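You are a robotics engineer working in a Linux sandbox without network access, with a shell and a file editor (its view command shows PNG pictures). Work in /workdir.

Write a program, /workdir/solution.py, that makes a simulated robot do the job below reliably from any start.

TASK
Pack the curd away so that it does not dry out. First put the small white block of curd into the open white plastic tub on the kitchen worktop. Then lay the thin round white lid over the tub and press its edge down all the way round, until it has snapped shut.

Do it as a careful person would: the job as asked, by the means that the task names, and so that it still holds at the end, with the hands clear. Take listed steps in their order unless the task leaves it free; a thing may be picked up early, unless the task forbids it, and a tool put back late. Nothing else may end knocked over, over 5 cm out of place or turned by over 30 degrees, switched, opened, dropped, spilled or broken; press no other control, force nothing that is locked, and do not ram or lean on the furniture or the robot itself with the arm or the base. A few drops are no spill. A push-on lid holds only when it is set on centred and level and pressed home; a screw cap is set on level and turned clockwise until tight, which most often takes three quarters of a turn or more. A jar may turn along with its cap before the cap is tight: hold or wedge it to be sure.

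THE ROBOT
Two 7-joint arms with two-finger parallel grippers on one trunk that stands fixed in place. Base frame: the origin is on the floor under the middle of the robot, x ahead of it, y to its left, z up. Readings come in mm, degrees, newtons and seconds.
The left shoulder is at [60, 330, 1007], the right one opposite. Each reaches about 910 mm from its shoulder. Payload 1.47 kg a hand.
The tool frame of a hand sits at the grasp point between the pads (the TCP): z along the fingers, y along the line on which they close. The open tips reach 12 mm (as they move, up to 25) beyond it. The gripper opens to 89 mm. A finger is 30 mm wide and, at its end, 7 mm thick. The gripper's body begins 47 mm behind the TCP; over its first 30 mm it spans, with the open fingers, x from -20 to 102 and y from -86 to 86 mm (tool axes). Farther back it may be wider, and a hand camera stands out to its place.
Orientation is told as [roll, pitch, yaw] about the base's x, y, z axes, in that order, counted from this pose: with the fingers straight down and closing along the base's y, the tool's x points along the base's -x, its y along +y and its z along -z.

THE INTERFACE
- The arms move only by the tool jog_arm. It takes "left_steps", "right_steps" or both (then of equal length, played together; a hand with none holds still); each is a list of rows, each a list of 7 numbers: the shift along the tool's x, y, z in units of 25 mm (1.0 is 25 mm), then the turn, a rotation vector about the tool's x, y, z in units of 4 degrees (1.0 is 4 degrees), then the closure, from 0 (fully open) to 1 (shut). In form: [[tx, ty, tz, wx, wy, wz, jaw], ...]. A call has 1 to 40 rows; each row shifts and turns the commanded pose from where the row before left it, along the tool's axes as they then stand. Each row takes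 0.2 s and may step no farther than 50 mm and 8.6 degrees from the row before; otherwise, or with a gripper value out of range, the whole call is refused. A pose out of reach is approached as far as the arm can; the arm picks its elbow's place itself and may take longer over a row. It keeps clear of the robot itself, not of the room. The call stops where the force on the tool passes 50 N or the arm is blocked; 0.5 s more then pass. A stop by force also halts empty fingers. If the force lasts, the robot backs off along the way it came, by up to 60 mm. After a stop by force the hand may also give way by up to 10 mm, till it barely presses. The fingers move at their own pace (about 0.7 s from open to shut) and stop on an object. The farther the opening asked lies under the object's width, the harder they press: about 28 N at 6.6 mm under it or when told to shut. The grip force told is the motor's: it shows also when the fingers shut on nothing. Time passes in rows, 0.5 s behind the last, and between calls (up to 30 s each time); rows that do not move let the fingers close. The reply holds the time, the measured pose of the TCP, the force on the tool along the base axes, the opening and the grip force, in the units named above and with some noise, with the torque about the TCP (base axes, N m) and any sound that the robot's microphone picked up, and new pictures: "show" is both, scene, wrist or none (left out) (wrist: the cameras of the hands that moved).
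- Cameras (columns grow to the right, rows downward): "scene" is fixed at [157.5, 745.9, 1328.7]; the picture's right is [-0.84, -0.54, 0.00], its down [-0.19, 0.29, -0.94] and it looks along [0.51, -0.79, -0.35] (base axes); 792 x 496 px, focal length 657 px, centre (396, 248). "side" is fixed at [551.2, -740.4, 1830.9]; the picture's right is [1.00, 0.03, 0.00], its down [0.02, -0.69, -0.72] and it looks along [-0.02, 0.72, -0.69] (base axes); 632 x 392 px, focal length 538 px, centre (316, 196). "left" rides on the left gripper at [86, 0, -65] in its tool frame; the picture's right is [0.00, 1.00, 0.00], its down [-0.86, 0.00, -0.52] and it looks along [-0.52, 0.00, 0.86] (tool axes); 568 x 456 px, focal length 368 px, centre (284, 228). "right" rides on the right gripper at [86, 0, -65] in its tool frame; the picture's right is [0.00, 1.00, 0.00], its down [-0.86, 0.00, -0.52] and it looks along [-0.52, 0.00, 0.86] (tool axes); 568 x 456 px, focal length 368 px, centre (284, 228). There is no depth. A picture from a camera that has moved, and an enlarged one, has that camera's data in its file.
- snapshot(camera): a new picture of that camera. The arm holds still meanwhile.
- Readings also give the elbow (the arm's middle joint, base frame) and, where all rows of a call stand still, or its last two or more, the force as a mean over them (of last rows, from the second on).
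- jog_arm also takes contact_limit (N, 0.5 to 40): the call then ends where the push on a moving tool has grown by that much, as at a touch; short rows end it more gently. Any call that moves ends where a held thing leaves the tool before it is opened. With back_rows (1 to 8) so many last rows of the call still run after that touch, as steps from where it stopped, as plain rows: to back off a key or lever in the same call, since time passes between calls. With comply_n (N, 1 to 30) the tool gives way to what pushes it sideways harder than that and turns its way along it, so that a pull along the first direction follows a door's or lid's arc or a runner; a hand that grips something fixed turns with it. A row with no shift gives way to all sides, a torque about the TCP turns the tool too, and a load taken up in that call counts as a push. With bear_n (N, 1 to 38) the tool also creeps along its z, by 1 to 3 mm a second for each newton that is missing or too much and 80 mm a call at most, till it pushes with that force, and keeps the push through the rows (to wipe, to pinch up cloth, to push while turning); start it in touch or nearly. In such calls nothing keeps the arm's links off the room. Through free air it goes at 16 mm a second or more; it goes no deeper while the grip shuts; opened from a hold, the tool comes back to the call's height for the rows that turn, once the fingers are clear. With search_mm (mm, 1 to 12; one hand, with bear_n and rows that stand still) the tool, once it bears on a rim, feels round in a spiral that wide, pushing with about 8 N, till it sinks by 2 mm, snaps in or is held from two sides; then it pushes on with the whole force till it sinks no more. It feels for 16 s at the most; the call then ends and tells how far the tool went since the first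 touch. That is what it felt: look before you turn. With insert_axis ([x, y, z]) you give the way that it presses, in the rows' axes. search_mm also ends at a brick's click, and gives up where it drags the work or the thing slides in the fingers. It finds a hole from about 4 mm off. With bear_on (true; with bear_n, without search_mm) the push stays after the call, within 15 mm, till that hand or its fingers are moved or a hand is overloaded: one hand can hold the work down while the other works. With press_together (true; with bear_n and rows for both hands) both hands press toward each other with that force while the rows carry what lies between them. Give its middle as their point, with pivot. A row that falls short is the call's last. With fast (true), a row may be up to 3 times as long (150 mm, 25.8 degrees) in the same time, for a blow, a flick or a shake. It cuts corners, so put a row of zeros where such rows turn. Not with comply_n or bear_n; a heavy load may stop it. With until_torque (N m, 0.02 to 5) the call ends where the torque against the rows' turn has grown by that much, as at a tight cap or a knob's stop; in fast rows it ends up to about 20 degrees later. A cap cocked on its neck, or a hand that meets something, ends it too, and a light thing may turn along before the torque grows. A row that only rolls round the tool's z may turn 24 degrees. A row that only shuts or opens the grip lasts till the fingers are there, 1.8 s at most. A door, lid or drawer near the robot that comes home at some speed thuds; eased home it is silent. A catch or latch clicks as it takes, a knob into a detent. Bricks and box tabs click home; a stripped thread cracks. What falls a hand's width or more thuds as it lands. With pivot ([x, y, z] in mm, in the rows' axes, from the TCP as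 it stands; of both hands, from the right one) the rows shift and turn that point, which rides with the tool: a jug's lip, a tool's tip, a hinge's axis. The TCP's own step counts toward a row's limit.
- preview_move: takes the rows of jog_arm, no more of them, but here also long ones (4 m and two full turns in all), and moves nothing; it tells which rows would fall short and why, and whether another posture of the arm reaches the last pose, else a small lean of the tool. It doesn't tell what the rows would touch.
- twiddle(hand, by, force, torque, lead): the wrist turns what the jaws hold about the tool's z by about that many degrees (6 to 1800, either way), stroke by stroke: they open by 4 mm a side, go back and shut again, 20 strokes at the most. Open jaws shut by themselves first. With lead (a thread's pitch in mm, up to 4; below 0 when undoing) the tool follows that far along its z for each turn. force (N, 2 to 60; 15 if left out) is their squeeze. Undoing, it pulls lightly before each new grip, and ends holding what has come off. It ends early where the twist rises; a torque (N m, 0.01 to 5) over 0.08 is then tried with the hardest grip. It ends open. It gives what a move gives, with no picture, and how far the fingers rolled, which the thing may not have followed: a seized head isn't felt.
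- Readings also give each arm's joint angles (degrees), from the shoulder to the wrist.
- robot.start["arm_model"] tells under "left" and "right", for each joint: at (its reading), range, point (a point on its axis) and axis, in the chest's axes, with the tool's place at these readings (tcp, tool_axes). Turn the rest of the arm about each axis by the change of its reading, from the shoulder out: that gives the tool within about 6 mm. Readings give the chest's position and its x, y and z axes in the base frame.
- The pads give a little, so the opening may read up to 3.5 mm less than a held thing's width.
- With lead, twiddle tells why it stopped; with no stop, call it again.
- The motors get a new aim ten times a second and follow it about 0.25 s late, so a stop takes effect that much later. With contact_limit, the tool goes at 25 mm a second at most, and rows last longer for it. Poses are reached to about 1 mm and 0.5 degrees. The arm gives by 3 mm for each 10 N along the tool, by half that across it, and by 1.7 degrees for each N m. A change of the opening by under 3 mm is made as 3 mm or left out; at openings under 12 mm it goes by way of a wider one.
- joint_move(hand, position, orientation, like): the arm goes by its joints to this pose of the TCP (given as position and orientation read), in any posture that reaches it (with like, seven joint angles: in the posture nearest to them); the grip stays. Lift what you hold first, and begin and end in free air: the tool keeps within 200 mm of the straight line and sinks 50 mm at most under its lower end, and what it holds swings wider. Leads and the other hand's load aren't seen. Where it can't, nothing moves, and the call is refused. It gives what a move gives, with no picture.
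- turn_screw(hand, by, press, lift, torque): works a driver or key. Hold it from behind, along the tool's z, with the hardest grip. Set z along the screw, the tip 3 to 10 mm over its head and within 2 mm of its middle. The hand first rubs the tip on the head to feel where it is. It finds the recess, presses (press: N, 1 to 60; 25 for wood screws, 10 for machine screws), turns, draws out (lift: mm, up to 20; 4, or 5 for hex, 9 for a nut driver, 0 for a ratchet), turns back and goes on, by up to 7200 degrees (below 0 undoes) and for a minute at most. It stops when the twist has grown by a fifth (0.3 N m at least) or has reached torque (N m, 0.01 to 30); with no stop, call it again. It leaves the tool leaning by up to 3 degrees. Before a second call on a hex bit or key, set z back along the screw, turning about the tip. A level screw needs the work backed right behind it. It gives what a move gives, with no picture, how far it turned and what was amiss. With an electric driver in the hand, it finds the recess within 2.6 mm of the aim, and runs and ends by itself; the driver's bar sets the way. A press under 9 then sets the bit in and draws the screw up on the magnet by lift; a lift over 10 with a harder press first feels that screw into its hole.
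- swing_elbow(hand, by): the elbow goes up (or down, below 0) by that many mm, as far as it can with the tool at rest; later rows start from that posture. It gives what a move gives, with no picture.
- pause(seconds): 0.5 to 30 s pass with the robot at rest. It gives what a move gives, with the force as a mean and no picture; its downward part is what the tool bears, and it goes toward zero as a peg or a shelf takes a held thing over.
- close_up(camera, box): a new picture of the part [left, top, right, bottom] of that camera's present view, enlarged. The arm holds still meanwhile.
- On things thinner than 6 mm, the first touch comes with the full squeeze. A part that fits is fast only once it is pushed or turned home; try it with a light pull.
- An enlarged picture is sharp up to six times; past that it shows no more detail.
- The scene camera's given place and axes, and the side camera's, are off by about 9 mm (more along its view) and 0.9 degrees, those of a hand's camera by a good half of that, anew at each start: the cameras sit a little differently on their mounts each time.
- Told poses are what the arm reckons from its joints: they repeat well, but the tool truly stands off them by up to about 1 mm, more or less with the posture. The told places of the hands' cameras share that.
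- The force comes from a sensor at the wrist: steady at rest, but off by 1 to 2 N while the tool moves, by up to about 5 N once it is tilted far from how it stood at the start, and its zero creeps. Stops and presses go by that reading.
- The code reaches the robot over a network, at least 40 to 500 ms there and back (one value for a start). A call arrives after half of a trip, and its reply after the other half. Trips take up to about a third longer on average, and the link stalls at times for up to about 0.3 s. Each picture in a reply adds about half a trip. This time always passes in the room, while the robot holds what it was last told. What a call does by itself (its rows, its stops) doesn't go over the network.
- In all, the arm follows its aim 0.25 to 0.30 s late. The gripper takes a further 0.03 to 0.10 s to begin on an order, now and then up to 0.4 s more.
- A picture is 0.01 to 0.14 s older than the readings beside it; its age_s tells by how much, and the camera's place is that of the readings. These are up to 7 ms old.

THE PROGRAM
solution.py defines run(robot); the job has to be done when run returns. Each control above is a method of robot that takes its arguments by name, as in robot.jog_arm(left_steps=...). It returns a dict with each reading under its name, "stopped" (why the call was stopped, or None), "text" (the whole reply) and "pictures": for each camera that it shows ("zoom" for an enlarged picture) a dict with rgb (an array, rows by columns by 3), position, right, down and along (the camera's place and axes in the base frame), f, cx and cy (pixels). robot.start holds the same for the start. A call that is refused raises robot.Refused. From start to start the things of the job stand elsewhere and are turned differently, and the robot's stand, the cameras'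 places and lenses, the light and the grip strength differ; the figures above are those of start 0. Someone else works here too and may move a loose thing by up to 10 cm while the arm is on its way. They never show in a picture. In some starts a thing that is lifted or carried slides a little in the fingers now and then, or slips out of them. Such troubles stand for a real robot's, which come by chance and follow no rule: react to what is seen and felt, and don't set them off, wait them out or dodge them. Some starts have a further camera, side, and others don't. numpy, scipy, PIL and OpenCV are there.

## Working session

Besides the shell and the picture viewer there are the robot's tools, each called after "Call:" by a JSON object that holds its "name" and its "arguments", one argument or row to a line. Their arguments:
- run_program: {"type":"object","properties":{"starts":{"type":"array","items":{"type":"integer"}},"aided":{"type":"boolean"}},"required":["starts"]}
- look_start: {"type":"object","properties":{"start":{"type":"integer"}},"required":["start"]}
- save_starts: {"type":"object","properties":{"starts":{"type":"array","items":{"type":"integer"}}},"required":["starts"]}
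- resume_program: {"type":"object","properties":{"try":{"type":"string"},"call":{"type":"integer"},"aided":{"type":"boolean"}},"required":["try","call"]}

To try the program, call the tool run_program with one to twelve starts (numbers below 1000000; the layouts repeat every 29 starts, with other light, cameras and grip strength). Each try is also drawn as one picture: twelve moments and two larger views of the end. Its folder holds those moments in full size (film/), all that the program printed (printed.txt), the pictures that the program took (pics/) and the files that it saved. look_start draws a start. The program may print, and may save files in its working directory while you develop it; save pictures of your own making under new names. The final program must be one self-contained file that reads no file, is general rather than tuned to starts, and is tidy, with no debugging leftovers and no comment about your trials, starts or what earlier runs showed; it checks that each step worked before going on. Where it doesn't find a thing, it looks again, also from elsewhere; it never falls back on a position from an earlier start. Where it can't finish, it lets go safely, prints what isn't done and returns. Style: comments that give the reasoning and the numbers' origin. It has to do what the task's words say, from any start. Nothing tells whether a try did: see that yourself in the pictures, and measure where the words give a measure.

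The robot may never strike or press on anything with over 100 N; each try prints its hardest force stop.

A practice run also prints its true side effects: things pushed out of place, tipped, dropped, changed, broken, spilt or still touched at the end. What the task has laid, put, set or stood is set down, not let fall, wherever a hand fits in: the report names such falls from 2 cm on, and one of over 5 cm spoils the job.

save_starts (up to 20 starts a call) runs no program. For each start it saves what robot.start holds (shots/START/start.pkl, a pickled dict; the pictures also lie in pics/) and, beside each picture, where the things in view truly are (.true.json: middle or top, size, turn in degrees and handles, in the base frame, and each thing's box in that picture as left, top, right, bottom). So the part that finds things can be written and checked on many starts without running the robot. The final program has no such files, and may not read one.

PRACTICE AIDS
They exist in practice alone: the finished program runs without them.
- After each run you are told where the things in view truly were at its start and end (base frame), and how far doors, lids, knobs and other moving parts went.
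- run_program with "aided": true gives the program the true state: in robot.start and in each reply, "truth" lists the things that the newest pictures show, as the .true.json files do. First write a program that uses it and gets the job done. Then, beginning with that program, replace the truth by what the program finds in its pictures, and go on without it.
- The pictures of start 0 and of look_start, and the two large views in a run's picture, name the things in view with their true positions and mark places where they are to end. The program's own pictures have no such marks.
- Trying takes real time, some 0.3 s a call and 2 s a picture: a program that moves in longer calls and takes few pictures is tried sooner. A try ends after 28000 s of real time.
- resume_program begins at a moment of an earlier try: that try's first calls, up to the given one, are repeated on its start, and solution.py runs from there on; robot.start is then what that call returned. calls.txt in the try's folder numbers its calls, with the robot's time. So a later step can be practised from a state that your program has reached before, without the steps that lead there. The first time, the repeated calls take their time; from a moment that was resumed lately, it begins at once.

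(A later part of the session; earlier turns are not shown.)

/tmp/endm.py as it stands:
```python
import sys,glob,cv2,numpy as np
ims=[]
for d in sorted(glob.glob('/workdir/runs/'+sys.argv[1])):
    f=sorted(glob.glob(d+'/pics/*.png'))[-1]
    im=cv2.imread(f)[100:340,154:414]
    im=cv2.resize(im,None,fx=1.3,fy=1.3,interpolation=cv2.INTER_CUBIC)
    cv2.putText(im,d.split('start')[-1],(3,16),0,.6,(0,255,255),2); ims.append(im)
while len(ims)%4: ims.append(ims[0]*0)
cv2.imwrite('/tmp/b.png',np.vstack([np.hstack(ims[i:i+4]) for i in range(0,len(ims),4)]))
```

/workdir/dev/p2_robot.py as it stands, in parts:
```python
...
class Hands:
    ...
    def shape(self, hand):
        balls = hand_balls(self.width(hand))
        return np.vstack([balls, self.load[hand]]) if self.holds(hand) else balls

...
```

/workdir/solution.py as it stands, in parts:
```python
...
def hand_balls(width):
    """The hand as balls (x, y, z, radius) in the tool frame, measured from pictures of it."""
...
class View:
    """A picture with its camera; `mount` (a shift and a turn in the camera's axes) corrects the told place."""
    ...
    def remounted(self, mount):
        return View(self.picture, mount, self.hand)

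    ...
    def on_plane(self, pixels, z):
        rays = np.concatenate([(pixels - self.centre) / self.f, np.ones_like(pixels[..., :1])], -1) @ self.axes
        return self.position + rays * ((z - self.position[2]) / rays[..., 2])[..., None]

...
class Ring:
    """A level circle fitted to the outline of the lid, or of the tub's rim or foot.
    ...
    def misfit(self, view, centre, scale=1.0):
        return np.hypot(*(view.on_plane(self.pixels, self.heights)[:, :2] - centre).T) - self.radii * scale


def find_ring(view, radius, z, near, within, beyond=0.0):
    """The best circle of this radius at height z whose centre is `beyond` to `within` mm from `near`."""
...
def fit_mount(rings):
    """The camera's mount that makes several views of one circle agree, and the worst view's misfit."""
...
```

Call:
{"name": "run_program", "arguments": {
  "starts": [3073,3074,3075,3076,3077,3078,3079,3080,3081,3082,3083,3084]
}}

```text
start 3073: the program ran to its end; ended at 615 s after 329 calls; force stops 0; side effects: none; picture: runs/093_start3073/film.png
truly, at the start (base frame, mm): curd block middle [742.0, 340.0, 850.0], turned -165.0 degrees; cheese tub top [664.0, 207.0, 834.0], turned -167.0 degrees; cream tub middle [664.0, 207.0, 891.0], turned -167.0 degrees; cream tub cap middle [630.0, -150.0, 835.0], turned 180.0 degrees
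truly, at the end (base frame, mm): curd block middle [653.0, 199.0, 854.0], turned -166.0 degrees; cheese tub top [659.0, 208.0, 834.0], turned -165.0 degrees; cream tub middle [659.0, 208.0, 891.0], turned -165.0 degrees; cream tub cap middle [659.0, 208.0, 951.0], turned -161.0 degrees
truly, parts that move: far kitchen drawer slides from 0 (shut) to 343 (open) mm: 0 at the start, 0 to 0 on the way, 0 at the end; stereo tuning knob turns from 0 (shut) to 270 (open) degrees: 0 at the start, 0 to 0 on the way, 0 at the end; stereo volume knob turns from 0 (shut) to 240 (open) degrees: 0 at the start, 0 to 0 on the way, 0 at the end; far cassette flap turns from 0 (shut) to 38 (open) degrees: -0 at the start, -0 to -0 on the way, -0 at the end; stereo power knob turns from 0 (shut) to 70 (open) degrees: 0 at the start, 0 to 0 on the way, 0 at the end; near cassette flap turns from 0 (shut) to 38 (open) degrees: -0 at the start, -0 to -0 on the way, -0 at the end; middle kitchen drawer slides from 0 (shut) to 343 (open) mm: 0 at the start, 0 to 0 on the way, 0 at the end; near kitchen drawer slides from 0 (shut) to 343 (open) mm: 0 at the start, 0 to 0 on the way, 0 at the end
Trying again: the curd is no longer where it was.
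The curd is in the tub; the lid has snapped shut and is pressed down all the way round.

start 3074: the program ran to its end; ended at 312 s after 166 calls; force stops 0; side effects: none; picture: runs/093_start3074/film.png
truly, at the start (base frame, mm): curd block middle [677.0, 315.0, 850.0], turned -87.0 degrees; cream tub middle [632.0, 72.0, 891.0], turned -109.0 degrees
truly, at the end (base frame, mm): curd block middle [612.0, 55.0, 854.0], turned -80.0 degrees; cream tub middle [634.0, 69.0, 891.0], turned -109.0 degrees; cream tub cap middle [634.0, 69.0, 951.0], turned 179.0 degrees
truly, parts that move: far kitchen drawer slides from 0 (shut) to 343 (open) mm: 0 at the start, 0 to 0 on the way, 0 at the end; stereo tuning knob turns from 0 (shut) to 270 (open) degrees: 0 at the start, 0 to 0 on the way, 0 at the end; stereo volume knob turns from 0 (shut) to 240 (open) degrees: 0 at the start, 0 to 0 on the way, 0 at the end; far cassette flap turns from 0 (shut) to 38 (open) degrees: -0 at the start, -0 to -0 on the way, -0 at the end; stereo power knob turns from 0 (shut) to 70 (open) degrees: 0 at the start, 0 to 0 on the way, 0 at the end; near cassette flap turns from 0 (shut) to 38 (open) degrees: -0 at the start, -0 to -0 on the way, -0 at the end; middle kitchen drawer slides from 0 (shut) to 343 (open) mm: 0 at the start, 0 to 0 on the way, 0 at the end
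The curd is in the tub; the lid has snapped shut and is pressed down all the way round.

start 3075: the program ran to its end; ended at 423 s after 214 calls; force stops 0; side effects: none; picture: runs/093_start3075/film.png
truly, at the start (base frame, mm): curd block middle [745.0, 194.0, 850.0], turned 2.0 degrees; cream tub middle [642.0, -3.0, 891.0], turned -147.0 degrees
truly, at the end (base frame, mm): curd block middle [621.0, -4.0, 854.0], turned 20.0 degrees; cream tub middle [640.0, -3.0, 891.0], turned -146.0 degrees; cream tub cap middle [640.0, -3.0, 952.0], turned -176.0 degrees
truly, parts that move: far kitchen drawer slides from 0 (shut) to 343 (open) mm: 0 at the start, 0 to 0 on the way, 0 at the end; stereo tuning knob turns from 0 (shut) to 270 (open) degrees: 0 at the start, 0 to 0 on the way, 0 at the end; stereo volume knob turns from 0 (shut) to 240 (open) degrees: 0 at the start, 0 to 0 on the way, 0 at the end; stereo power knob turns from 0 (shut) to 70 (open) degrees: 0 at the start, 0 to 0 on the way, 0 at the end; far cassette flap turns from 0 (shut) to 38 (open) degrees: -0 at the start, -0 to -0 on the way, -0 at the end; near cassette flap turns from 0 (shut) to 38 (open) degrees: -0 at the start, -0 to -0 on the way, -0 at the end; middle kitchen drawer slides from 0 (shut) to 343 (open) mm: 0 at the start, 0 to 0 on the way, 0 at the end; near kitchen drawer slides from 0 (shut) to 343 (open) mm: 0 at the start, 0 to 0 on the way, 0 at the end
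The curd is in the tub; the lid has snapped shut and is pressed down all the way round.

start 3076: the program ran to its end; ended at 396 s after 199 calls; force stops 0; side effects: none; picture: runs/093_start3076/film.png
truly, at the start (base frame, mm): curd block middle [569.0, 349.0, 850.0], turned -48.0 degrees; cheese tub top [638.0, 61.0, 834.0], turned -174.0 degrees; cream tub middle [638.0, 61.0, 891.0], turned -174.0 degrees
truly, at the end (base frame, mm): curd block middle [655.0, 50.0, 854.0], turned -55.0 degrees; cheese tub top [639.0, 58.0, 834.0], turned -174.0 degrees; cream tub middle [639.0, 58.0, 891.0], turned -174.0 degrees; cream tub cap middle [639.0, 58.0, 951.0], turned -169.0 degrees
truly, parts that move: far kitchen drawer slides from 0 (shut) to 343 (open) mm: 0 at the start, 0 to 0 on the way, 0 at the end; stereo tuning knob turns from 0 (shut) to 270 (open) degrees: 0 at the start, 0 to 0 on the way, 0 at the end; stereo volume knob turns from 0 (shut) to 240 (open) degrees: 0 at the start, 0 to 0 on the way, 0 at the end; far cassette flap turns from 0 (shut) to 38 (open) degrees: -0 at the start, -0 to -0 on the way, -0 at the end; stereo power knob turns from 0 (shut) to 70 (open) degrees: 0 at the start, 0 to 0 on the way, 0 at the end; near cassette flap turns from 0 (shut) to 38 (open) degrees: -0 at the start, -0 to -0 on the way, -0 at the end; middle kitchen drawer slides from 0 (shut) to 343 (open) mm: 0 at the start, 0 to 0 on the way, 0 at the end; near kitchen drawer slides from 0 (shut) to 343 (open) mm: 0 at the start, 0 to 0 on the way, 0 at the end
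The curd is in the tub; the lid has snapped shut and is pressed down all the way round.

start 3077: the program ran to its end; ended at 377 s after 205 calls; force stops 0; side effects: none; picture: runs/093_start3077/film.png
truly, at the start (base frame, mm): curd block middle [619.0, 267.0, 850.0], turned 180.0 degrees; cream tub middle [648.0, 125.0, 891.0], turned 33.0 degrees
truly, at the end (base frame, mm): curd block middle [642.0, 114.0, 854.0], turned -180.0 degrees; cream tub middle [649.0, 123.0, 891.0], turned 33.0 degrees; cream tub cap middle [649.0, 123.0, 951.0], turned -174.0 degrees
truly, parts that move: far kitchen drawer slides from 0 (shut) to 343 (open) mm: 0 at the start, 0 to 0 on the way, 0 at the end; stereo tuning knob turns from 0 (shut) to 270 (open) degrees: 0 at the start, 0 to 0 on the way, 0 at the end; stereo volume knob turns from 0 (shut) to 240 (open) degrees: 0 at the start, 0 to 0 on the way, 0 at the end; stereo power knob turns from 0 (shut) to 70 (open) degrees: 0 at the start, 0 to 0 on the way, 0 at the end; far cassette flap turns from 0 (shut) to 38 (open) degrees: -0 at the start, -0 to -0 on the way, -0 at the end; near cassette flap turns from 0 (shut) to 38 (open) degrees: -0 at the start, -0 to -0 on the way, -0 at the end; middle kitchen drawer slides from 0 (shut) to 343 (open) mm: 0 at the start, 0 to 0 on the way, 0 at the end
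Trying again: the curd is no longer where it was.
The curd is in the tub; the lid has snapped shut and is pressed down all the way round.

start 3078: the program ran to its end; ended at 431 s after 241 calls; force stops 0; side effects: none; picture: runs/093_start3078/film.png
truly, at the start (base frame, mm): curd block middle [648.0, 327.0, 850.0], turned 108.0 degrees; cream tub middle [605.0, 157.0, 891.0], turned -31.0 degrees; cream tub cap middle [630.0, -100.0, 835.0], turned 180.0 degrees
truly, at the end (base frame, mm): curd block middle [617.0, 158.0, 854.0], turned 91.0 degrees; cream tub middle [602.0, 154.0, 891.0], turned -34.0 degrees; cream tub cap middle [602.0, 154.0, 952.0], turned -165.0 degrees
truly, parts that move: far kitchen drawer slides from 0 (shut) to 343 (open) mm: 0 at the start, 0 to 0 on the way, 0 at the end; stereo tuning knob turns from 0 (shut) to 270 (open) degrees: 0 at the start, 0 to 0 on the way, 0 at the end; stereo volume knob turns from 0 (shut) to 240 (open) degrees: 0 at the start, 0 to 0 on the way, 0 at the end; far cassette flap turns from 0 (shut) to 38 (open) degrees: -0 at the start, -0 to -0 on the way, -0 at the end; stereo power knob turns from 0 (shut) to 70 (open) degrees: 0 at the start, 0 to 0 on the way, 0 at the end; near cassette flap turns from 0 (shut) to 38 (open) degrees: -0 at the start, -0 to -0 on the way, -0 at the end; middle kitchen drawer slides from 0 (shut) to 343 (open) mm: 0 at the start, 0 to 0 on the way, 0 at the end
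Trying again: what the left hand held slipped out.
Trying again: the curd is no longer where it was.
The curd is in the tub; the lid has snapped shut and is pressed down all the way round.

start 3079: the program ran to its end; ended at 349 s after 195 calls; force stops 0; side effects: none; picture: runs/093_start3079/film.png
truly, at the start (base frame, mm): curd block middle [820.0, 85.0, 850.0], turned -23.0 degrees; cheese tub top [575.0, 26.0, 834.0], turned 180.0 degrees; cream tub middle [575.0, 26.0, 891.0], turned 180.0 degrees
truly, at the end (base frame, mm): curd block middle [568.0, 38.0, 854.0], turned -43.0 degrees; cheese tub top [577.0, 22.0, 834.0], turned 178.0 degrees; cream tub middle [577.0, 22.0, 891.0], turned 178.0 degrees; cream tub cap middle [577.0, 22.0, 951.0], turned 178.0 degrees
truly, parts that move: stereo tuning knob turns from 0 (shut) to 270 (open) degrees: 0 at the start, 0 to 0 on the way, 0 at the end; far kitchen drawer slides from 0 (shut) to 343 (open) mm: 0 at the start, 0 to 0 on the way, 0 at the end; stereo volume knob turns from 0 (shut) to 240 (open) degrees: 0 at the start, 0 to 0 on the way, 0 at the end; stereo power knob turns from 0 (shut) to 70 (open) degrees: 0 at the start, 0 to 0 on the way, 0 at the end; far cassette flap turns from 0 (shut) to 38 (open) degrees: -0 at the start, -0 to -0 on the way, -0 at the end; near cassette flap turns from 0 (shut) to 38 (open) degrees: -0 at the start, -0 to -0 on the way, -0 at the end; middle kitchen drawer slides from 0 (shut) to 343 (open) mm: 0 at the start, 0 to 0 on the way, 0 at the end
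Trying again: the curd is no longer where it was.
The curd is in the tub; the lid has snapped shut and is pressed down all the way round.

start 3080: the program ran to its end; ended at 443 s after 238 calls; force stops 0; side effects: none; picture: runs/093_start3080/film.png
truly, at the start (base frame, mm): curd block middle [701.0, 295.0, 850.0], turned 91.0 degrees; cream tub middle [686.0, 129.0, 891.0], turned 82.0 degrees
truly, at the end (base frame, mm): curd block middle [689.0, 138.0, 854.0], turned 119.0 degrees; cream tub middle [685.0, 128.0, 891.0], turned 81.0 degrees
truly, parts that move: far kitchen drawer slides from 0 (shut) to 343 (open) mm: 0 at the start, 0 to 0 on the way, 0 at the end; stereo tuning knob turns from 0 (shut) to 270 (open) degrees: 0 at the start, 0 to 0 on the way, 0 at the end; stereo volume knob turns from 0 (shut) to 240 (open) degrees: 0 at the start, 0 to 0 on the way, 0 at the end; far cassette flap turns from 0 (shut) to 38 (open) degrees: -0 at the start, -0 to -0 on the way, -0 at the end; stereo power knob turns from 0 (shut) to 70 (open) degrees: 0 at the start, 0 to 0 on the way, 0 at the end; near cassette flap turns from 0 (shut) to 38 (open) degrees: -0 at the start, -0 to -0 on the way, -0 at the end; middle kitchen drawer slides from 0 (shut) to 343 (open) mm: 0 at the start, 0 to 0 on the way, 0 at the end; near kitchen drawer slides from 0 (shut) to 343 (open) mm: 0 at the start, 0 to 0 on the way, 0 at the end
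The curd is in the tub; the lid has snapped shut and is pressed down all the way round.

start 3081: the program ran to its end; ended at 408 s after 246 calls; force stops 0; side effects: none; picture: runs/093_start3081/film.png
truly, at the start (base frame, mm): curd block middle [662.0, 349.0, 850.0], turned -4.0 degrees; cream tub middle [612.0, 57.0, 891.0], turned 46.0 degrees
truly, at the end (base frame, mm): curd block middle [620.0, 28.0, 854.0], turned -7.0 degrees; cream tub middle [615.0, 53.0, 891.0], turned 46.0 degrees; cream tub cap middle [615.0, 53.0, 952.0], turned 178.0 degrees
truly, parts that move: far kitchen drawer slides from 0 (shut) to 343 (open) mm: 0 at the start, 0 to 0 on the way, 0 at the end; stereo tuning knob turns from 0 (shut) to 270 (open) degrees: 0 at the start, 0 to 0 on the way, 0 at the end; stereo volume knob turns from 0 (shut) to 240 (open) degrees: 0 at the start, 0 to 0 on the way, 0 at the end; far cassette flap turns from 0 (shut) to 38 (open) degrees: -0 at the start, -0 to -0 on the way, -0 at the end; stereo power knob turns from 0 (shut) to 70 (open) degrees: 0 at the start, 0 to 0 on the way, 0 at the end; near cassette flap turns from 0 (shut) to 38 (open) degrees: -0 at the start, -0 to -0 on the way, -0 at the end; middle kitchen drawer slides from 0 (shut) to 343 (open) mm: 0 at the start, 0 to 0 on the way, 0 at the end
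Trying again: the right camera's views do not agree.
Trying again: the right camera's views do not agree.
Trying again: the curd is no longer where it was.
The curd is in the tub; the lid has snapped shut and is pressed down all the way round.

start 3082: the program ran to its end; ended at 368 s after 196 calls; force stops 0; side effects: none; picture: runs/093_start3082/film.png
truly, at the start (base frame, mm): curd block middle [677.0, 315.0, 850.0], turned 38.0 degrees; cream tub middle [661.0, 103.0, 891.0], turned -2.0 degrees; cream tub cap middle [630.0, -150.0, 835.0], turned 180.0 degrees
truly, at the end (base frame, mm): curd block middle [652.0, 109.0, 854.0], turned 31.0 degrees; cream tub middle [659.0, 100.0, 891.0], turned -3.0 degrees; cream tub cap middle [659.0, 100.0, 951.0], turned 178.0 degrees
truly, parts that move: far kitchen drawer slides from 0 (shut) to 343 (open) mm: 0 at the start, 0 to 0 on the way, 0 at the end; stereo tuning knob turns from 0 (shut) to 270 (open) degrees: 0 at the start, 0 to 0 on the way, 0 at the end; stereo volume knob turns from 0 (shut) to 240 (open) degrees: 0 at the start, 0 to 0 on the way, 0 at the end; far cassette flap turns from 0 (shut) to 38 (open) degrees: -0 at the start, -0 to -0 on the way, -0 at the end; stereo power knob turns from 0 (shut) to 70 (open) degrees: 0 at the start, 0 to 0 on the way, 0 at the end; near cassette flap turns from 0 (shut) to 38 (open) degrees: -0 at the start, -0 to -0 on the way, -0 at the end; middle kitchen drawer slides from 0 (shut) to 343 (open) mm: 0 at the start, 0 to 0 on the way, 0 at the end
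Trying again: the curd is no longer where it was.
The curd is in the tub; the lid has snapped shut and is pressed down all the way round.

start 3083: the program ran to its end; ended at 441 s after 206 calls; force stops 0; side effects: none; picture: runs/093_start3083/film.png
truly, at the start (base frame, mm): curd block middle [791.0, 43.0, 850.0], turned -168.0 degrees; cream tub middle [603.0, 77.0, 891.0], turned 9.0 degrees; honey jar lid middle [610.0, 452.0, 936.0], turned -120.0 degrees
truly, at the end (base frame, mm): curd block middle [620.0, 82.0, 854.0], turned -159.0 degrees; cream tub middle [602.0, 75.0, 891.0], turned 6.0 degrees; cream tub cap middle [602.0, 75.0, 951.0], turned -171.0 degrees; honey jar lid middle [610.0, 452.0, 936.0], turned -120.0 degrees
truly, parts that move: stereo tuning knob turns from 0 (shut) to 270 (open) degrees: 0 at the start, 0 to 0 on the way, 0 at the end; far kitchen drawer slides from 0 (shut) to 343 (open) mm: 0 at the start, 0 to 0 on the way, 0 at the end; stereo volume knob turns from 0 (shut) to 240 (open) degrees: 0 at the start, 0 to 0 on the way, 0 at the end; stereo power knob turns from 0 (shut) to 70 (open) degrees: 0 at the start, 0 to 0 on the way, 0 at the end; far cassette flap turns from 0 (shut) to 38 (open) degrees: -0 at the start, -0 to -0 on the way, -0 at the end; near cassette flap turns from 0 (shut) to 38 (open) degrees: -0 at the start, -0 to -0 on the way, -0 at the end; middle kitchen drawer slides from 0 (shut) to 343 (open) mm: 0 at the start, 0 to 0 on the way, 0 at the end
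The curd is in the tub; the lid has snapped shut and is pressed down all the way round.

start 3084: the program ran to its end; ended at 628 s after 353 calls; force stops 0; side effects: none; picture: runs/093_start3084/film.png
truly, at the start (base frame, mm): curd block middle [734.0, 174.0, 850.0], turned -174.0 degrees; cheese tub top [747.0, -57.0, 834.0], turned 102.0 degrees; cream tub middle [747.0, -57.0, 891.0], turned 102.0 degrees; honey jar lid middle [660.0, 391.0, 936.0], turned -120.0 degrees; low crate middle [685.0, 481.0, 915.0], turned -90.0 degrees; honey jar middle [660.0, 391.0, 883.0], turned -120.0 degrees
truly, at the end (base frame, mm): curd block middle [757.0, -55.0, 854.0], turned -33.0 degrees; cheese tub top [747.0, -64.0, 834.0], turned 106.0 degrees; cream tub middle [747.0, -64.0, 891.0], turned 106.0 degrees; honey jar lid middle [660.0, 391.0, 936.0], turned -120.0 degrees; low crate middle [685.0, 481.0, 915.0], turned -90.0 degrees; honey jar middle [660.0, 391.0, 883.0], turned -120.0 degrees
truly, parts that move: stereo tuning knob turns from 0 (shut) to 270 (open) degrees: 0 at the start, 0 to 0 on the way, 0 at the end; far cassette flap turns from 0 (shut) to 38 (open) degrees: -0 at the start, -0 to -0 on the way, -0 at the end; stereo volume knob turns from 0 (shut) to 240 (open) degrees: 0 at the start, 0 to 0 on the way, 0 at the end; stereo power knob turns from 0 (shut) to 70 (open) degrees: 0 at the start, 0 to 0 on the way, 0 at the end; near cassette flap turns from 0 (shut) to 38 (open) degrees: -0 at the start, -0 to -0 on the way, -0 at the end; far kitchen drawer slides from 0 (shut) to 343 (open) mm: 0 at the start, 0 to 0 on the way, 0 at the end; middle kitchen drawer slides from 0 (shut) to 343 (open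) mm: 0 at the start, 0 to 0 on the way, 0 at the end; near kitchen drawer slides from 0 (shut) to 343 (open) mm: 0 at the start, 0 to 0 on the way, 0 at the end
Trying again: the tub is no longer where it was.
Trying again: the left hand does not fit at [744. -63.].
Trying again: the left hand does not fit at [744. -63.].
Trying again: the left hand does not fit at [744. -63.].
Trying again: the left hand does not fit at [744. -63.].
The curd is in the tub; the lid has snapped shut and is pressed down all the way round.
```

```bash
cd /workdir; python3 /tmp/endm.py '093_*'; ls runs/093_start3081/pics | head -80 | tr '\n' ' '; echo; head -90 runs/093_start3081/calls.txt | cut -c1-150; cat dev/t46.py
```

```text
000_left.json 000_left.png 000_right.json 000_right.png 000_scene.json 000_scene.png 000_side.json 000_side.png 002_right.json 002_right.png 005_left.json 005_left.png 008_right.json 008_right.png 011_right.json 011_right.png 013_right.json 013_right.png 016_right.json 016_right.png 018_right.json 018_right.png 020_right.json 020_right.png 023_right.json 023_right.png 025_right.json 025_right.png 027_right.json 027_right.png 030_right.json 030_right.png 032_right.json 032_right.png 035_right.json 035_right.png 038_right.json 038_right.png 041_left.json 041_left.png 044_right.json 044_right.png 047_right.json 047_right.png 049_right.json 049_right.png 052_right.json 052_right.png 054_right.json 054_right.png 056_right.json 056_right.png 059_right.json 059_right.png 061_right.json 061_right.png 063_right.json 063_right.png 066_right.json 066_right.png 068_right.json 068_right.png 071_right.json 071_right.png 074_right.json 074_right.png 077_left.json 077_left.png 080_right.json 080_right.png 083_right.json 083_right.png 085_right.json 085_right.png 088_right.json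 088_right.png 090_right.json 090_right.png 092_right.json 092_right.png 
1 4.0 s joint_move
2 4.1 s snapshot
3 8.1 s joint_move
4 8.2 s snapshot
5 11.2 s joint_move
6 12.5 s joint_move
7 12.6 s snapshot
8 15.2 s joint_move
9 15.2 s snapshot
10 19.6 s joint_move
11 19.7 s snapshot
12 22.3 s joint_move
13 22.3 s snapshot
14 24.1 s joint_move
15 24.1 s snapshot
16 26.8 s joint_move
17 26.8 s snapshot
18 31.2 s joint_move
19 31.3 s snapshot
20 33.9 s joint_move
21 34.0 s snapshot
22 35.7 s joint_move
23 35.7 s snapshot
24 38.4 s joint_move
25 38.4 s snapshot
26 42.8 s joint_move
27 42.8 s snapshot
28 45.5 s joint_move
29 45.5 s snapshot
30 47.4 s jog_arm
31 49.2 s joint_move
32 49.3 s snapshot
33 51.8 s joint_move
34 51.9 s snapshot
35 54.9 s joint_move
36 56.2 s joint_move
37 56.2 s snapshot
38 58.9 s joint_move
39 59.0 s snapshot
40 63.3 s joint_move
41 63.4 s snapshot
42 66.0 s joint_move
43 66.1 s snapshot
44 67.8 s joint_move
45 67.8 s snapshot
46 70.5 s joint_move
47 70.5 s snapshot
48 74.9 s joint_move
49 75.0 s snapshot
50 77.6 s joint_move
51 77.7 s snapshot
52 79.4 s joint_move
53 79.5 s snapshot
54 82.1 s joint_move
55 82.2 s snapshot
56 86.5 s joint_move
57 86.6 s snapshot
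58 89.2 s joint_move
59 89.3 s snapshot
60 91.1 s jog_arm
61 93.0 s joint_move
62 93.0 s snapshot
63 94.8 s joint_move
64 94.9 s snapshot
65 97.1 s joint_move
66 98.4 s joint_move
67 98.4 s snapshot
68 101.1 s joint_move
69 101.1 s snapshot
70 105.5 s joint_move
71 105.5 s snapshot
72 108.2 s joint_move
73 108.2 s snapshot
74 110.0 s joint_move
75 110.0 s snapshot
76 112.7 s joint_move
77 112.7 s snapshot
78 117.1 s joint_move
79 117.1 s snapshot
80 119.8 s joint_move
81 119.8 s snapshot
82 122.6 s joint_move
83 124.3 s joint_move
84 124.4 s snapshot
85 126.8 s joint_move
86 126.9 s snapshot
87 130.8 s joint_move
88 130.8 s snapshot
89 133.2 s joint_move
90 133.3 s snapshot
import sys,glob,cv2,numpy as np
d=glob.glob('/workdir/runs/'+sys.argv[1])[-1]; fs=sorted(glob.glob(d+'/pics/*.png'))[int(sys.argv[2]):int(sys.argv[3])]
ims=[]
for f in fs:
    im=cv2.resize(cv2.imread(f),(284,228),interpolation=cv2.INTER_AREA); cv2.putText(im,f.split('/')[-1][:-4],(3,14),0,.5,(0,255,255),1); ims.append(im)
while len(ims)%5: ims.append(ims[0]*0)
cv2.imwrite('/tmp/a.png',np.vstack([np.hstack(ims[i:i+5]) for i in range(0,len(ims),5)]))
```

View /tmp/b.png

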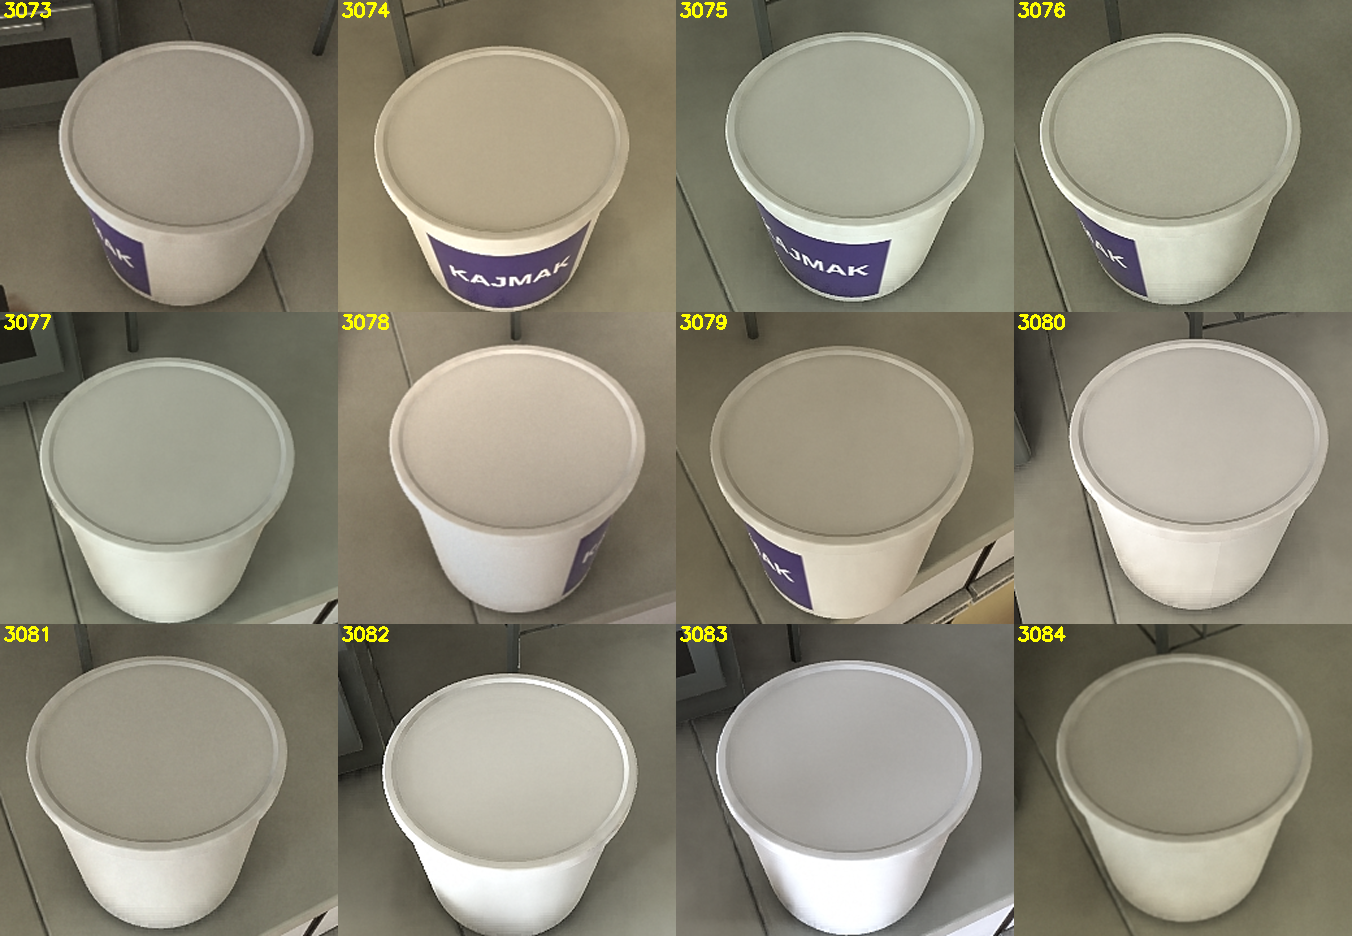

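```bash
cd /workdir; python3 dev/t46.py '093_start3081' 4 19; cat > /tmp/cal.py <<'E'
import sys,glob,json,numpy as np,cv2
sys.path.insert(0,'/workdir')
import solution as S
def load(f):
    p=json.load(open(f[:-4]+'.json')); p['rgb']=cv2.imread(f)[...,::-1].copy()
    for k in ('position','right','down','along'): p[k]=np.array(p[k],float)
    return p
d=glob.glob('/workdir/runs/'+sys.argv[1])[-1]
fs=[f for f in sorted(glob.glob(d+'/pics/*_right.png')) if 5<int(f.split('/')[-1][:3])<int(sys.argv[2])]
for f in fs:
    v=S.View(load(f),np.zeros(6),S.hand_balls(89.0))
    r=S.find_ring(v,S.LID_R,S.TOP+S.LID_H,v.on_plane(v.centre,S.TOP),260)
    print(f.split('/')[-1],np.round(v.position),np.round(r.centre,1),round(r.scale,3),round(r.share,2))
E
python3 /tmp/cal.py 093_start3081 95
```

```text
008_right.png [ 628. -154. 1120.] [ 627.5 -152.6] 0.985 1.0
011_right.png [ 592. -164. 1117.] [ 626.1 -150.6] 0.985 1.0
013_right.png [ 591. -164. 1117.] [ 629.8 -152.2] 0.983 1.0
016_right.png [ 529. -183. 1100.] [ 626.1 -150.7] 0.977 1.0
018_right.png [ 629. -153. 1119.] [ 627.3 -152.7] 0.984 1.0
020_right.png [ 592. -165. 1117.] [ 626.2 -150.7] 0.985 1.0
023_right.png [ 592. -164. 1118.] [ 629.6 -152.5] 0.982 1.0
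025_right.png [ 528. -184. 1100.] [ 626.3 -151.3] 0.977 1.0
027_right.png [ 628. -153. 1120.] [ 627.4 -152.6] 0.984 1.0
030_right.png [ 592. -165. 1117.] [ 626.2 -150.7] 0.985 1.0
032_right.png [ 592. -164. 1117.] [ 629.7 -152.4] 0.983 1.0
035_right.png [ 528. -184. 1099.] [ 626.5 -151.1] 0.978 1.0
038_right.png [ 632. -190. 1230.] [ 626.2 -154.6] 0.988 1.0
044_right.png [ 627. -154. 1120.] [ 627.7 -152.3] 0.985 1.0
047_right.png [ 592. -164. 1117.] [ 626.1 -150.7] 0.985 1.0
049_right.png [ 592. -163. 1117.] [ 629.7 -152.5] 0.982 1.0
052_right.png [ 529. -184. 1099.] [ 626.5 -150.9] 0.977 1.0
054_right.png [ 629. -153. 1120.] [ 627.5 -152.6] 0.985 1.0
056_right.png [ 591. -164. 1117.] [ 626.2 -150.7] 0.985 1.0
059_right.png [ 592. -164. 1117.] [ 629.7 -152.4] 0.983 1.0
061_right.png [ 528. -183. 1100.] [ 626.4 -151. ] 0.978 1.0
063_right.png [ 628. -153. 1120.] [ 627.3 -152.8] 0.985 1.0
066_right.png [ 591. -164. 1117.] [ 626.1 -150.4] 0.985 1.0
068_right.png [ 591. -164. 1117.] [ 629.8 -152.4] 0.983 1.0
071_right.png [ 528. -184. 1099.] [ 626.4 -150.9] 0.978 1.0
074_right.png [ 631. -190. 1231.] [ 626.6 -154.5] 0.987 1.0
080_right.png [ 628. -154. 1120.] [ 627.5 -152.8] 0.985 1.0
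083_right.png [ 592. -165. 1117.] [ 626.1 -150.3] 0.985 1.0
085_right.png [ 592. -164. 1117.] [ 629.5 -152.4] 0.982 1.0
088_right.png [ 529. -184. 1100.] [ 626.8 -150.6] 0.979 1.0
090_right.png [ 628. -152. 1120.] [ 627.4 -152.6] 0.984 1.0
092_right.png [ 591. -164. 1117.] [ 626.1 -150.4] 0.985 1.0
```

View /tmp/a.png

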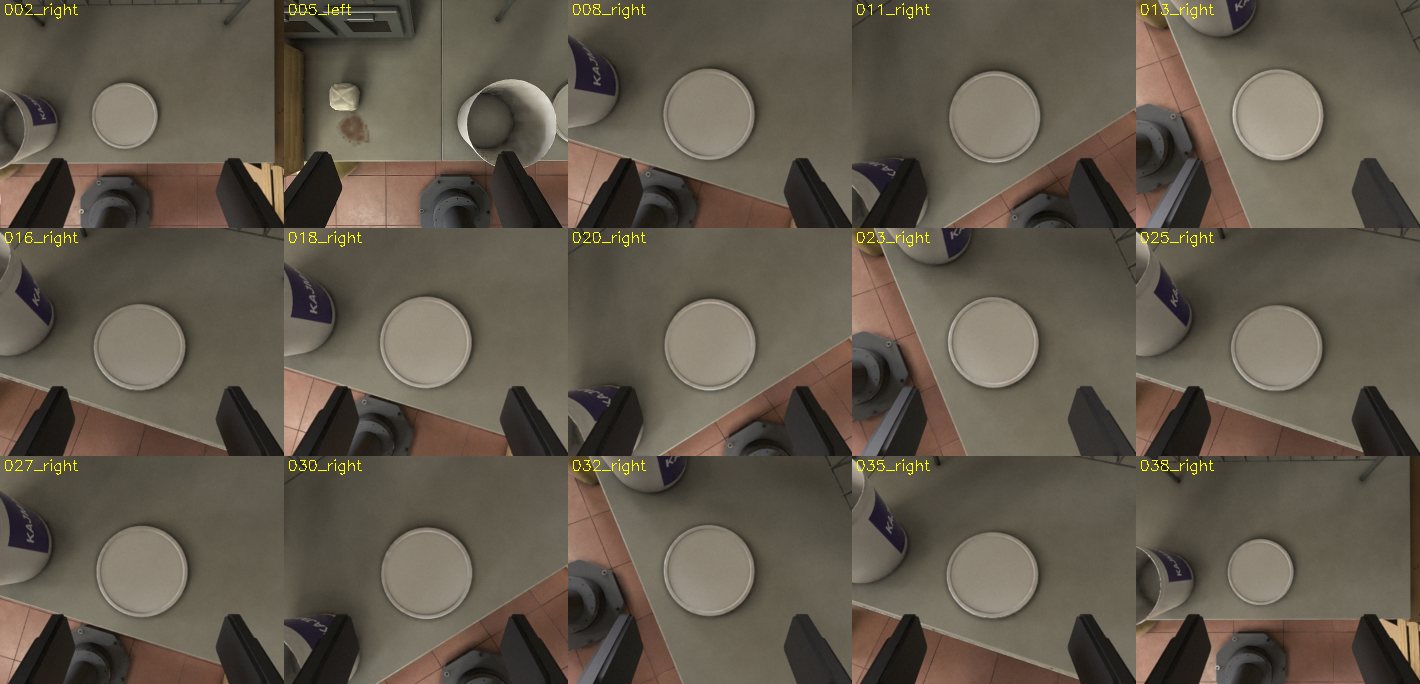

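```bash
cd /workdir; cat > /tmp/cal2.py <<'E'
import sys,glob,json,numpy as np,cv2
sys.path.insert(0,'/workdir')
import solution as S
from multiprocessing import Pool
def load(f):
    p=json.load(open(f[:-4]+'.json')); p['rgb']=cv2.imread(f)[...,::-1].copy()
    for k in ('position','right','down','along'): p[k]=np.array(p[k],float)
    return p
def one(d):
    out=[]
    for hand,R,z in (('right',S.LID_R,S.TOP+S.LID_H),('left',S.TUB_R,S.RIM)):
        fs=[f for f in sorted(glob.glob(d+'/pics/*_%s.png'%hand)) if int(f.split('/')[-1][:3])>6][:40]
        vs=[S.View(load(f),np.zeros(6),S.hand_balls(89.0)) for f in fs]
        # groups of four: a straight look followed by two 8-degree and one 22-degree look
        sl=[np.degrees(np.arccos(-v.axes[2,2])) for v in vs]
        for i in range(len(vs)-3):
            if 5<sl[i+1] and 5<sl[i+2] and sl[i+3]>19 and abs(sl[i+1]-sl[i+2])<10 and abs(vs[i+1].axes[0]@vs[i+2].axes[0])<0.5:
                rs=[S.find_ring(v,R,z,v.on_plane(v.centre,z),40) for v in vs[i:i+4]]
                if min(r.share for r in rs)<0.6: out.append((hand,i,'share',[round(r.share,2) for r in rs])); continue
                m,mf=S.fit_mount(rs)
                each=[float(np.median(np.abs(r.misfit(r.view.remounted(m),S.Ring(r.view.remounted(m),r.centre,R,z).centre)))) for r in rs]
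                cs=np.array([S.Ring(r.view.remounted(m),r.centre,R,z).centre for r in rs])
                out.append((hand,i,round(mf,2),np.round(m,1).tolist(),np.round(each,2).tolist(),round(float(np.linalg.norm(cs-cs.mean(0),axis=1).max()),2),np.round(cs.mean(0),1).tolist()))
    return d,out
if __name__=='__main__':
    ds=sorted(sum([glob.glob('/workdir/runs/'+g) for g in sys.argv[1:]],[]))
    import pickle
    with Pool(8) as p: res=p.map(one,ds)
    pickle.dump(res,open('/tmp/cal2.pkl','wb'))
    for hand in ('right','left'):
        v=sorted((o[2],d[-13:]) for d,out in res for o in [o for o in out if o[0]==hand][:1] if o[2]!='share')
        print(hand,len(v),'median',v[len(v)//2][0],'top',v[-8:])
    for d,out in res:
        if '3081' in d:
            for o in out: print(o)
E
nproc; python3 /tmp/cal2.py '093_*' '090_*' '085_*' '084_*' '083_*' '073_*' '068_*'
```

```text
2
right 84 median 0.22 top [(np.float64(0.51), '090_start3061'), (np.float64(0.56), '090_start3062'), (np.float64(0.61), '073_start3020'), (np.float64(0.68), '068_start3010'), (np.float64(0.77), '083_start3034'), (np.float64(1.22), '093_start3081'), (np.float64(2.47), '068_start3003'), (np.float64(4.83), '073_start3023')]
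left 84 median 0.25 top [(np.float64(0.42), '090_start3069'), (np.float64(0.43), '090_start3067'), (np.float64(0.47), '068_start3005'), (np.float64(0.47), '093_start3084'), (np.float64(0.48), '085_start3057'), (np.float64(0.57), '090_start3072'), (np.float64(0.66), '068_start3008'), (np.float64(0.79), '084_start3046')]
('right', 0, np.float64(1.22), [-1.4, -1.0, -4.5, 0.2, -0.1, -0.1], [0.08, 0.14, 0.12, 0.28], 1.62, [628.4, -149.6])
('right', 4, np.float64(0.9), [-1.3, -1.0, -4.6, 0.2, -0.1, -0.1], [0.04, 0.18, 0.11, 0.26], 1.16, [628.6, -150.0])
('right', 8, np.float64(0.89), [-1.4, -1.1, -4.6, 0.2, -0.1, -0.1], [0.04, 0.18, 0.1, 0.22], 1.16, [628.5, -149.9])
('right', 13, np.float64(1.02), [-1.3, -1.0, -4.6, 0.2, -0.1, -0.1], [0.09, 0.14, 0.1, 0.23], 1.31, [628.6, -149.8])
('right', 17, np.float64(0.99), [-1.3, -1.0, -4.6, 0.2, -0.1, -0.1], [0.08, 0.15, 0.1, 0.25], 1.27, [628.6, -149.9])
('right', 21, np.float64(1.07), [-1.5, -1.2, -4.5, 0.2, -0.1, -0.1], [0.03, 0.16, 0.12, 0.18], 1.35, [628.7, -149.6])
('right', 26, np.float64(1.01), [-1.4, -1.3, -4.6, 0.1, -0.0, -0.1], [0.03, 0.16, 0.15, 0.14], 1.37, [628.7, -149.7])
('right', 30, np.float64(0.84), [-1.3, -0.9, -4.8, 0.2, -0.1, -0.1], [0.08, 0.19, 0.1, 0.27], 1.0, [628.5, -149.7])
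('left', 2, np.float64(0.28), [4.3, 2.2, 4.9, -0.1, 0.2, 0.0], [0.08, 0.05, 0.05, 0.17], 0.27, [610.6, 56.1])
```

```bash
cd /workdir; awk '{printf "%s:%s ", $1, substr($4,1,3)}' runs/093_start3084/calls.txt | fold -w 200; echo; ls runs/093_start3084/pics/*.png | wc -l; python3 dev/t46.py '093_start3084' 14 74; python3 - <<'E'
import cv2
im=cv2.imread('/tmp/a.png'); print(im.shape)
h=im.shape[0]//2//228*228
import numpy as np
a,b=im[:h],im[h:]
if b.shape[0]<a.shape[0]: b=np.vstack([b,np.zeros((a.shape[0]-b.shape[0],)+b.shape[1:],np.uint8)])
if a.shape[0]<b.shape[0]: a=np.vstack([a,np.zeros((b.shape[0]-a.shape[0],)+b.shape[1:],np.uint8)])
cv2.imwrite('/tmp/a.png',cv2.resize(np.hstack([a,b]),None,fx=.62,fy=.62,interpolation=cv2.INTER_AREA))
E
```

```text
1:joi 2:sna 3:joi 4:sna 5:joi 6:joi 7:sna 8:joi 9:sna 10:joi 11:sna 12:joi 13:sna 14:joi 15:joi 16:sna 17:joi 18:sna 19:joi 20:sna 21:joi 22:sna 23:joi 24:sna 25:joi 26:sna 27:joi 28:sna 29:jog 30:joi
 31:joi 32:jog 33:sna 34:jog 35:jog 36:jog 37:pau 38:pau 39:pau 40:jog 41:jog 42:pau 43:pau 44:pau 45:jog 46:jog 47:jog 48:jog 49:sna 50:jog 51:joi 52:sna 53:joi 54:sna 55:joi 56:sna 57:joi 58:sna 59:
jog 60:jog 61:sna 62:jog 63:sna 64:jog 65:jog 66:jog 67:jog 68:jog 69:joi 70:jog 71:sna 72:joi 73:sna 74:joi 75:sna 76:jog 77:joi 78:jog 79:jog 80:jog 81:jog 82:joi 83:jog 84:sna 85:joi 86:sna 87:joi 
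88:sna 89:joi 90:sna 91:joi 92:joi 93:sna 94:jog 95:joi 96:jog 97:pau 98:jog 99:jog 100:jog 101:joi 102:jog 103:sna 104:joi 105:sna 106:joi 107:joi 108:sna 109:jog 110:joi 111:jog 112:jog 113:jog 114:
jog 115:jog 116:jog 117:jog 118:sna 119:jog 120:jog 121:sna 122:jog 123:jog 124:jog 125:jog 126:joi 127:joi 128:sna 129:joi 130:sna 131:jog 132:joi 133:jog 134:pau 135:jog 136:jog 137:joi 138:jog 139:
pau 140:jog 141:jog 142:joi 143:jog 144:pau 145:jog 146:jog 147:joi 148:jog 149:pau 150:jog 151:jog 152:joi 153:jog 154:pau 155:jog 156:jog 157:joi 158:jog 159:sna 160:joi 161:sna 162:jog 163:joi 164:
jog 165:pau 166:jog 167:jog 168:joi 169:jog 170:pau 171:jog 172:jog 173:joi 174:jog 175:pau 176:jog 177:jog 178:joi 179:jog 180:pau 181:jog 182:jog 183:joi 184:jog 185:pau 186:jog 187:jog 188:joi 189:
jog 190:sna 191:joi 192:sna 193:jog 194:joi 195:jog 196:pau 197:jog 198:jog 199:joi 200:jog 201:pau 202:jog 203:jog 204:joi 205:jog 206:pau 207:jog 208:jog 209:joi 210:jog 211:pau 212:jog 213:jog 214:
joi 215:jog 216:pau 217:jog 218:jog 219:joi 220:jog 221:sna 222:joi 223:sna 224:jog 225:joi 226:jog 227:pau 228:jog 229:jog 230:joi 231:jog 232:pau 233:jog 234:jog 235:joi 236:jog 237:pau 238:jog 239:
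jog 240:joi 241:jog 242:pau 243:jog 244:jog 245:joi 246:jog 247:pau 248:jog 249:jog 250:joi 251:jog 252:sna 253:joi 254:sna 255:jog 256:joi 257:jog 258:pau 259:jog 260:jog 261:joi 262:jog 263:pau 264:
jog 265:jog 266:joi 267:jog 268:pau 269:jog 270:jog 271:joi 272:jog 273:pau 274:jog 275:jog 276:joi 277:jog 278:pau 279:jog 280:jog 281:jog 282:joi 283:jog 284:pau 285:jog 286:jog 287:jog 288:jog 289:
jog 290:jog 291:joi 292:sna 293:joi 294:sna 295:joi 296:sna 297:jog 298:pau 299:jog 300:jog 301:jog 302:joi 303:joi 304:sna 305:jog 306:jog 307:pau 308:jog 309:jog 310:jog 311:joi 312:joi 313:sna 314:
jog 315:pau 316:jog 317:jog 318:jog 319:joi 320:joi 321:sna 322:jog 323:pau 324:jog 325:jog 326:jog 327:joi 328:sna 329:jog 330:pau 331:jog 332:jog 333:jog 334:joi 335:sna 336:jog 337:pau 338:jog 339:
jog 340:jog 341:joi 342:sna 343:jog 344:pau 345:jog 346:jog 347:jog 348:joi 349:sna 350:joi 351:sna 352:joi 353:joi 
59
(2052, 1420, 3)
```

View /tmp/a.png

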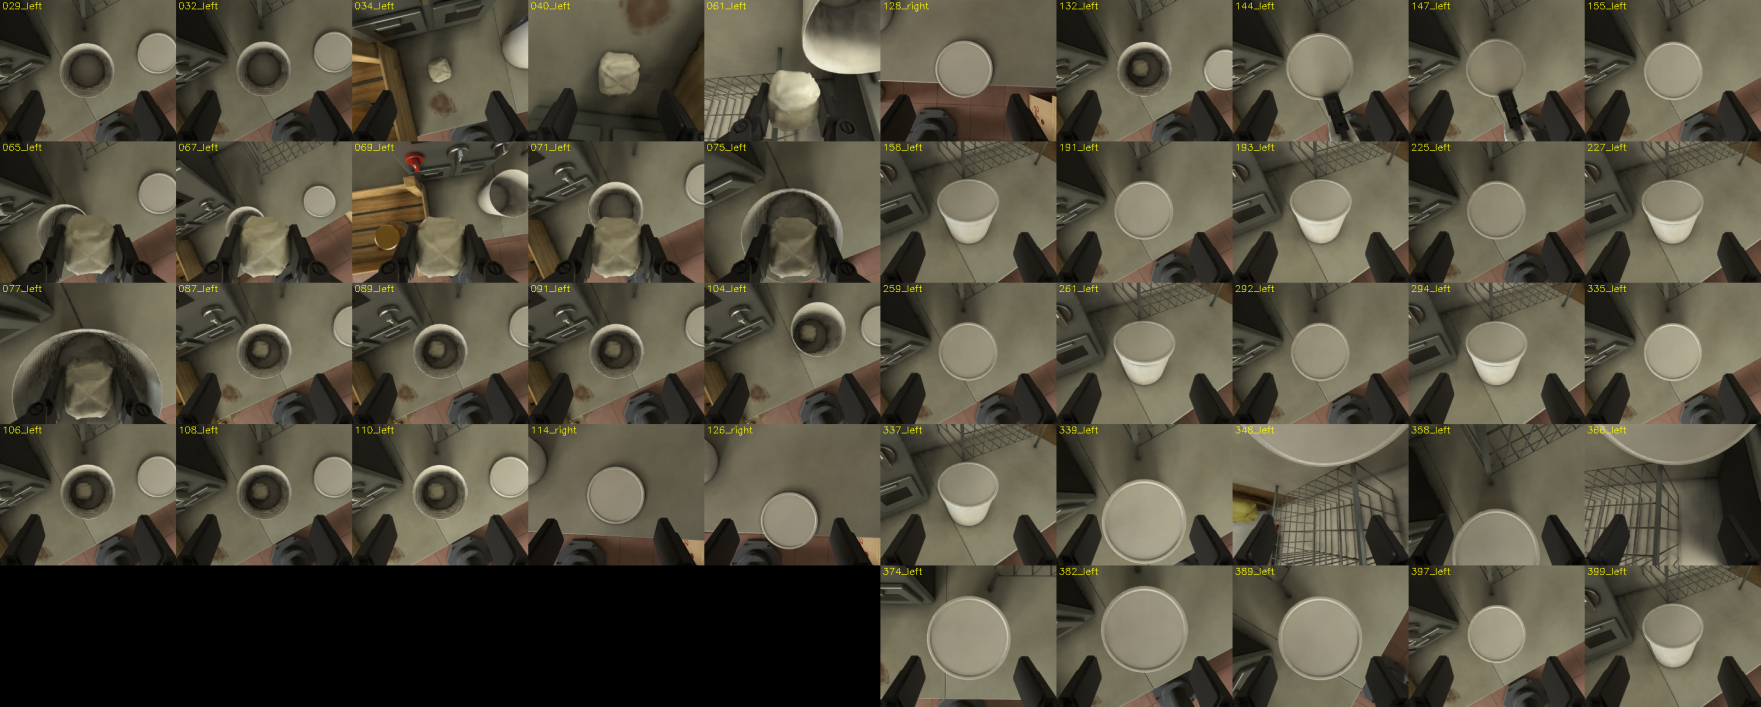

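```bash
cd /workdir/dev; cat t50.py; python3 - <<'E'
import pickle
L=pickle.load(open('/workdir/dev/LAY.pkl','rb')); print(type(L)); 
k=list(L)[:2] if isinstance(L,dict) else range(2)
for i in k: print(i,L[i])
E
```

```text
# coverage for a tub that someone moved: t50.py part
from t37 import *
def samples():
    rng=np.random.default_rng(2); S=[]
    for n in range(29):
        j=mk(n); k=0
        while k<8:
            t=j.room.tub+rng.uniform(55,100)*bearing(rng.uniform(0,360))[:2]
            if j.room.clearance(np.array([[*t,RIM-30,TUB_R]]),tub=False,worktop=False)<5 or distance(t,j.lid)<140 or t[0]-j.room.edge<50: continue
            S.append((n,t)); k+=1
    return S
R=[]
for i,(n,t) in enumerate(samples()):
    if i%2!=int(sys.argv[1]): continue
    t0=time.time(); j=mk(n,L[n]['curd'][:2]); j.home=j.berth=j.room.tub.copy()
    ch=j.choose_grasp(L[n]['curd'][3]%90); drop='-'
    j.room.tub=t
    if ch is not None:
        hand,(op,before,grasp,axes,lift)=ch
        j.load[hand]=j.holding_curd(grasp,axes); j.pose=lambda h:(lift[-1],axes); j.width=lambda h:47.0; j.holds=lambda h:False
        try: j.plan_drop(hand); drop='ok'
        except Failed: drop='NODROP'
        j.load[hand]=NOTHING
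    j.curd=None; sl=[]
    class Stop(Exception): pass
    def park(h):
        raise Stop
    real=j.slide_tub
    def slide(by):
        try: real(by)
        except Stop: sl.append(j.room.tub+by)
    j.park=park; j.slide_tub=slide; j.locate_tub=lambda:None
    fits=j.lid_fits(); j.place_tub()
    how='slide%.0f'%distance(sl[0],j.home) if sl else 'NOSLIDE'
    if not sl:
        try: j.upright('left',at(t,LID_SEATED),OPEN,j.azimuth('left',t)+ANY_WAY,[70*UP,-8*UP,at(j.home-t,0)]); how+=' draw'
        except OutOfReach: how+=' NODRAW'
    print(i,n,t.round(),'in %.0f'%(t[0]-j.room.edge),(t-j.home).round(),drop,'fits' if fits else 'NOFIT',how,'%.0fs'%(time.time()-t0),flush=True)
<class 'dict'>
10 {'room': (573.25, 272.0, -611.0, array([742.87833578, -58.05608088])), 'lid': array([ 678.04933489, -305.67562272]), 'curd': array([ 734.,  174.,  850., -174.])}
15 {'room': (524.75, 400.0, -512.0, array([636.71915686,  79.65088157])), 'lid': array([ 638.52820913, -200.52123218]), 'curd': array([791.,  89., 850., -37.])}
```

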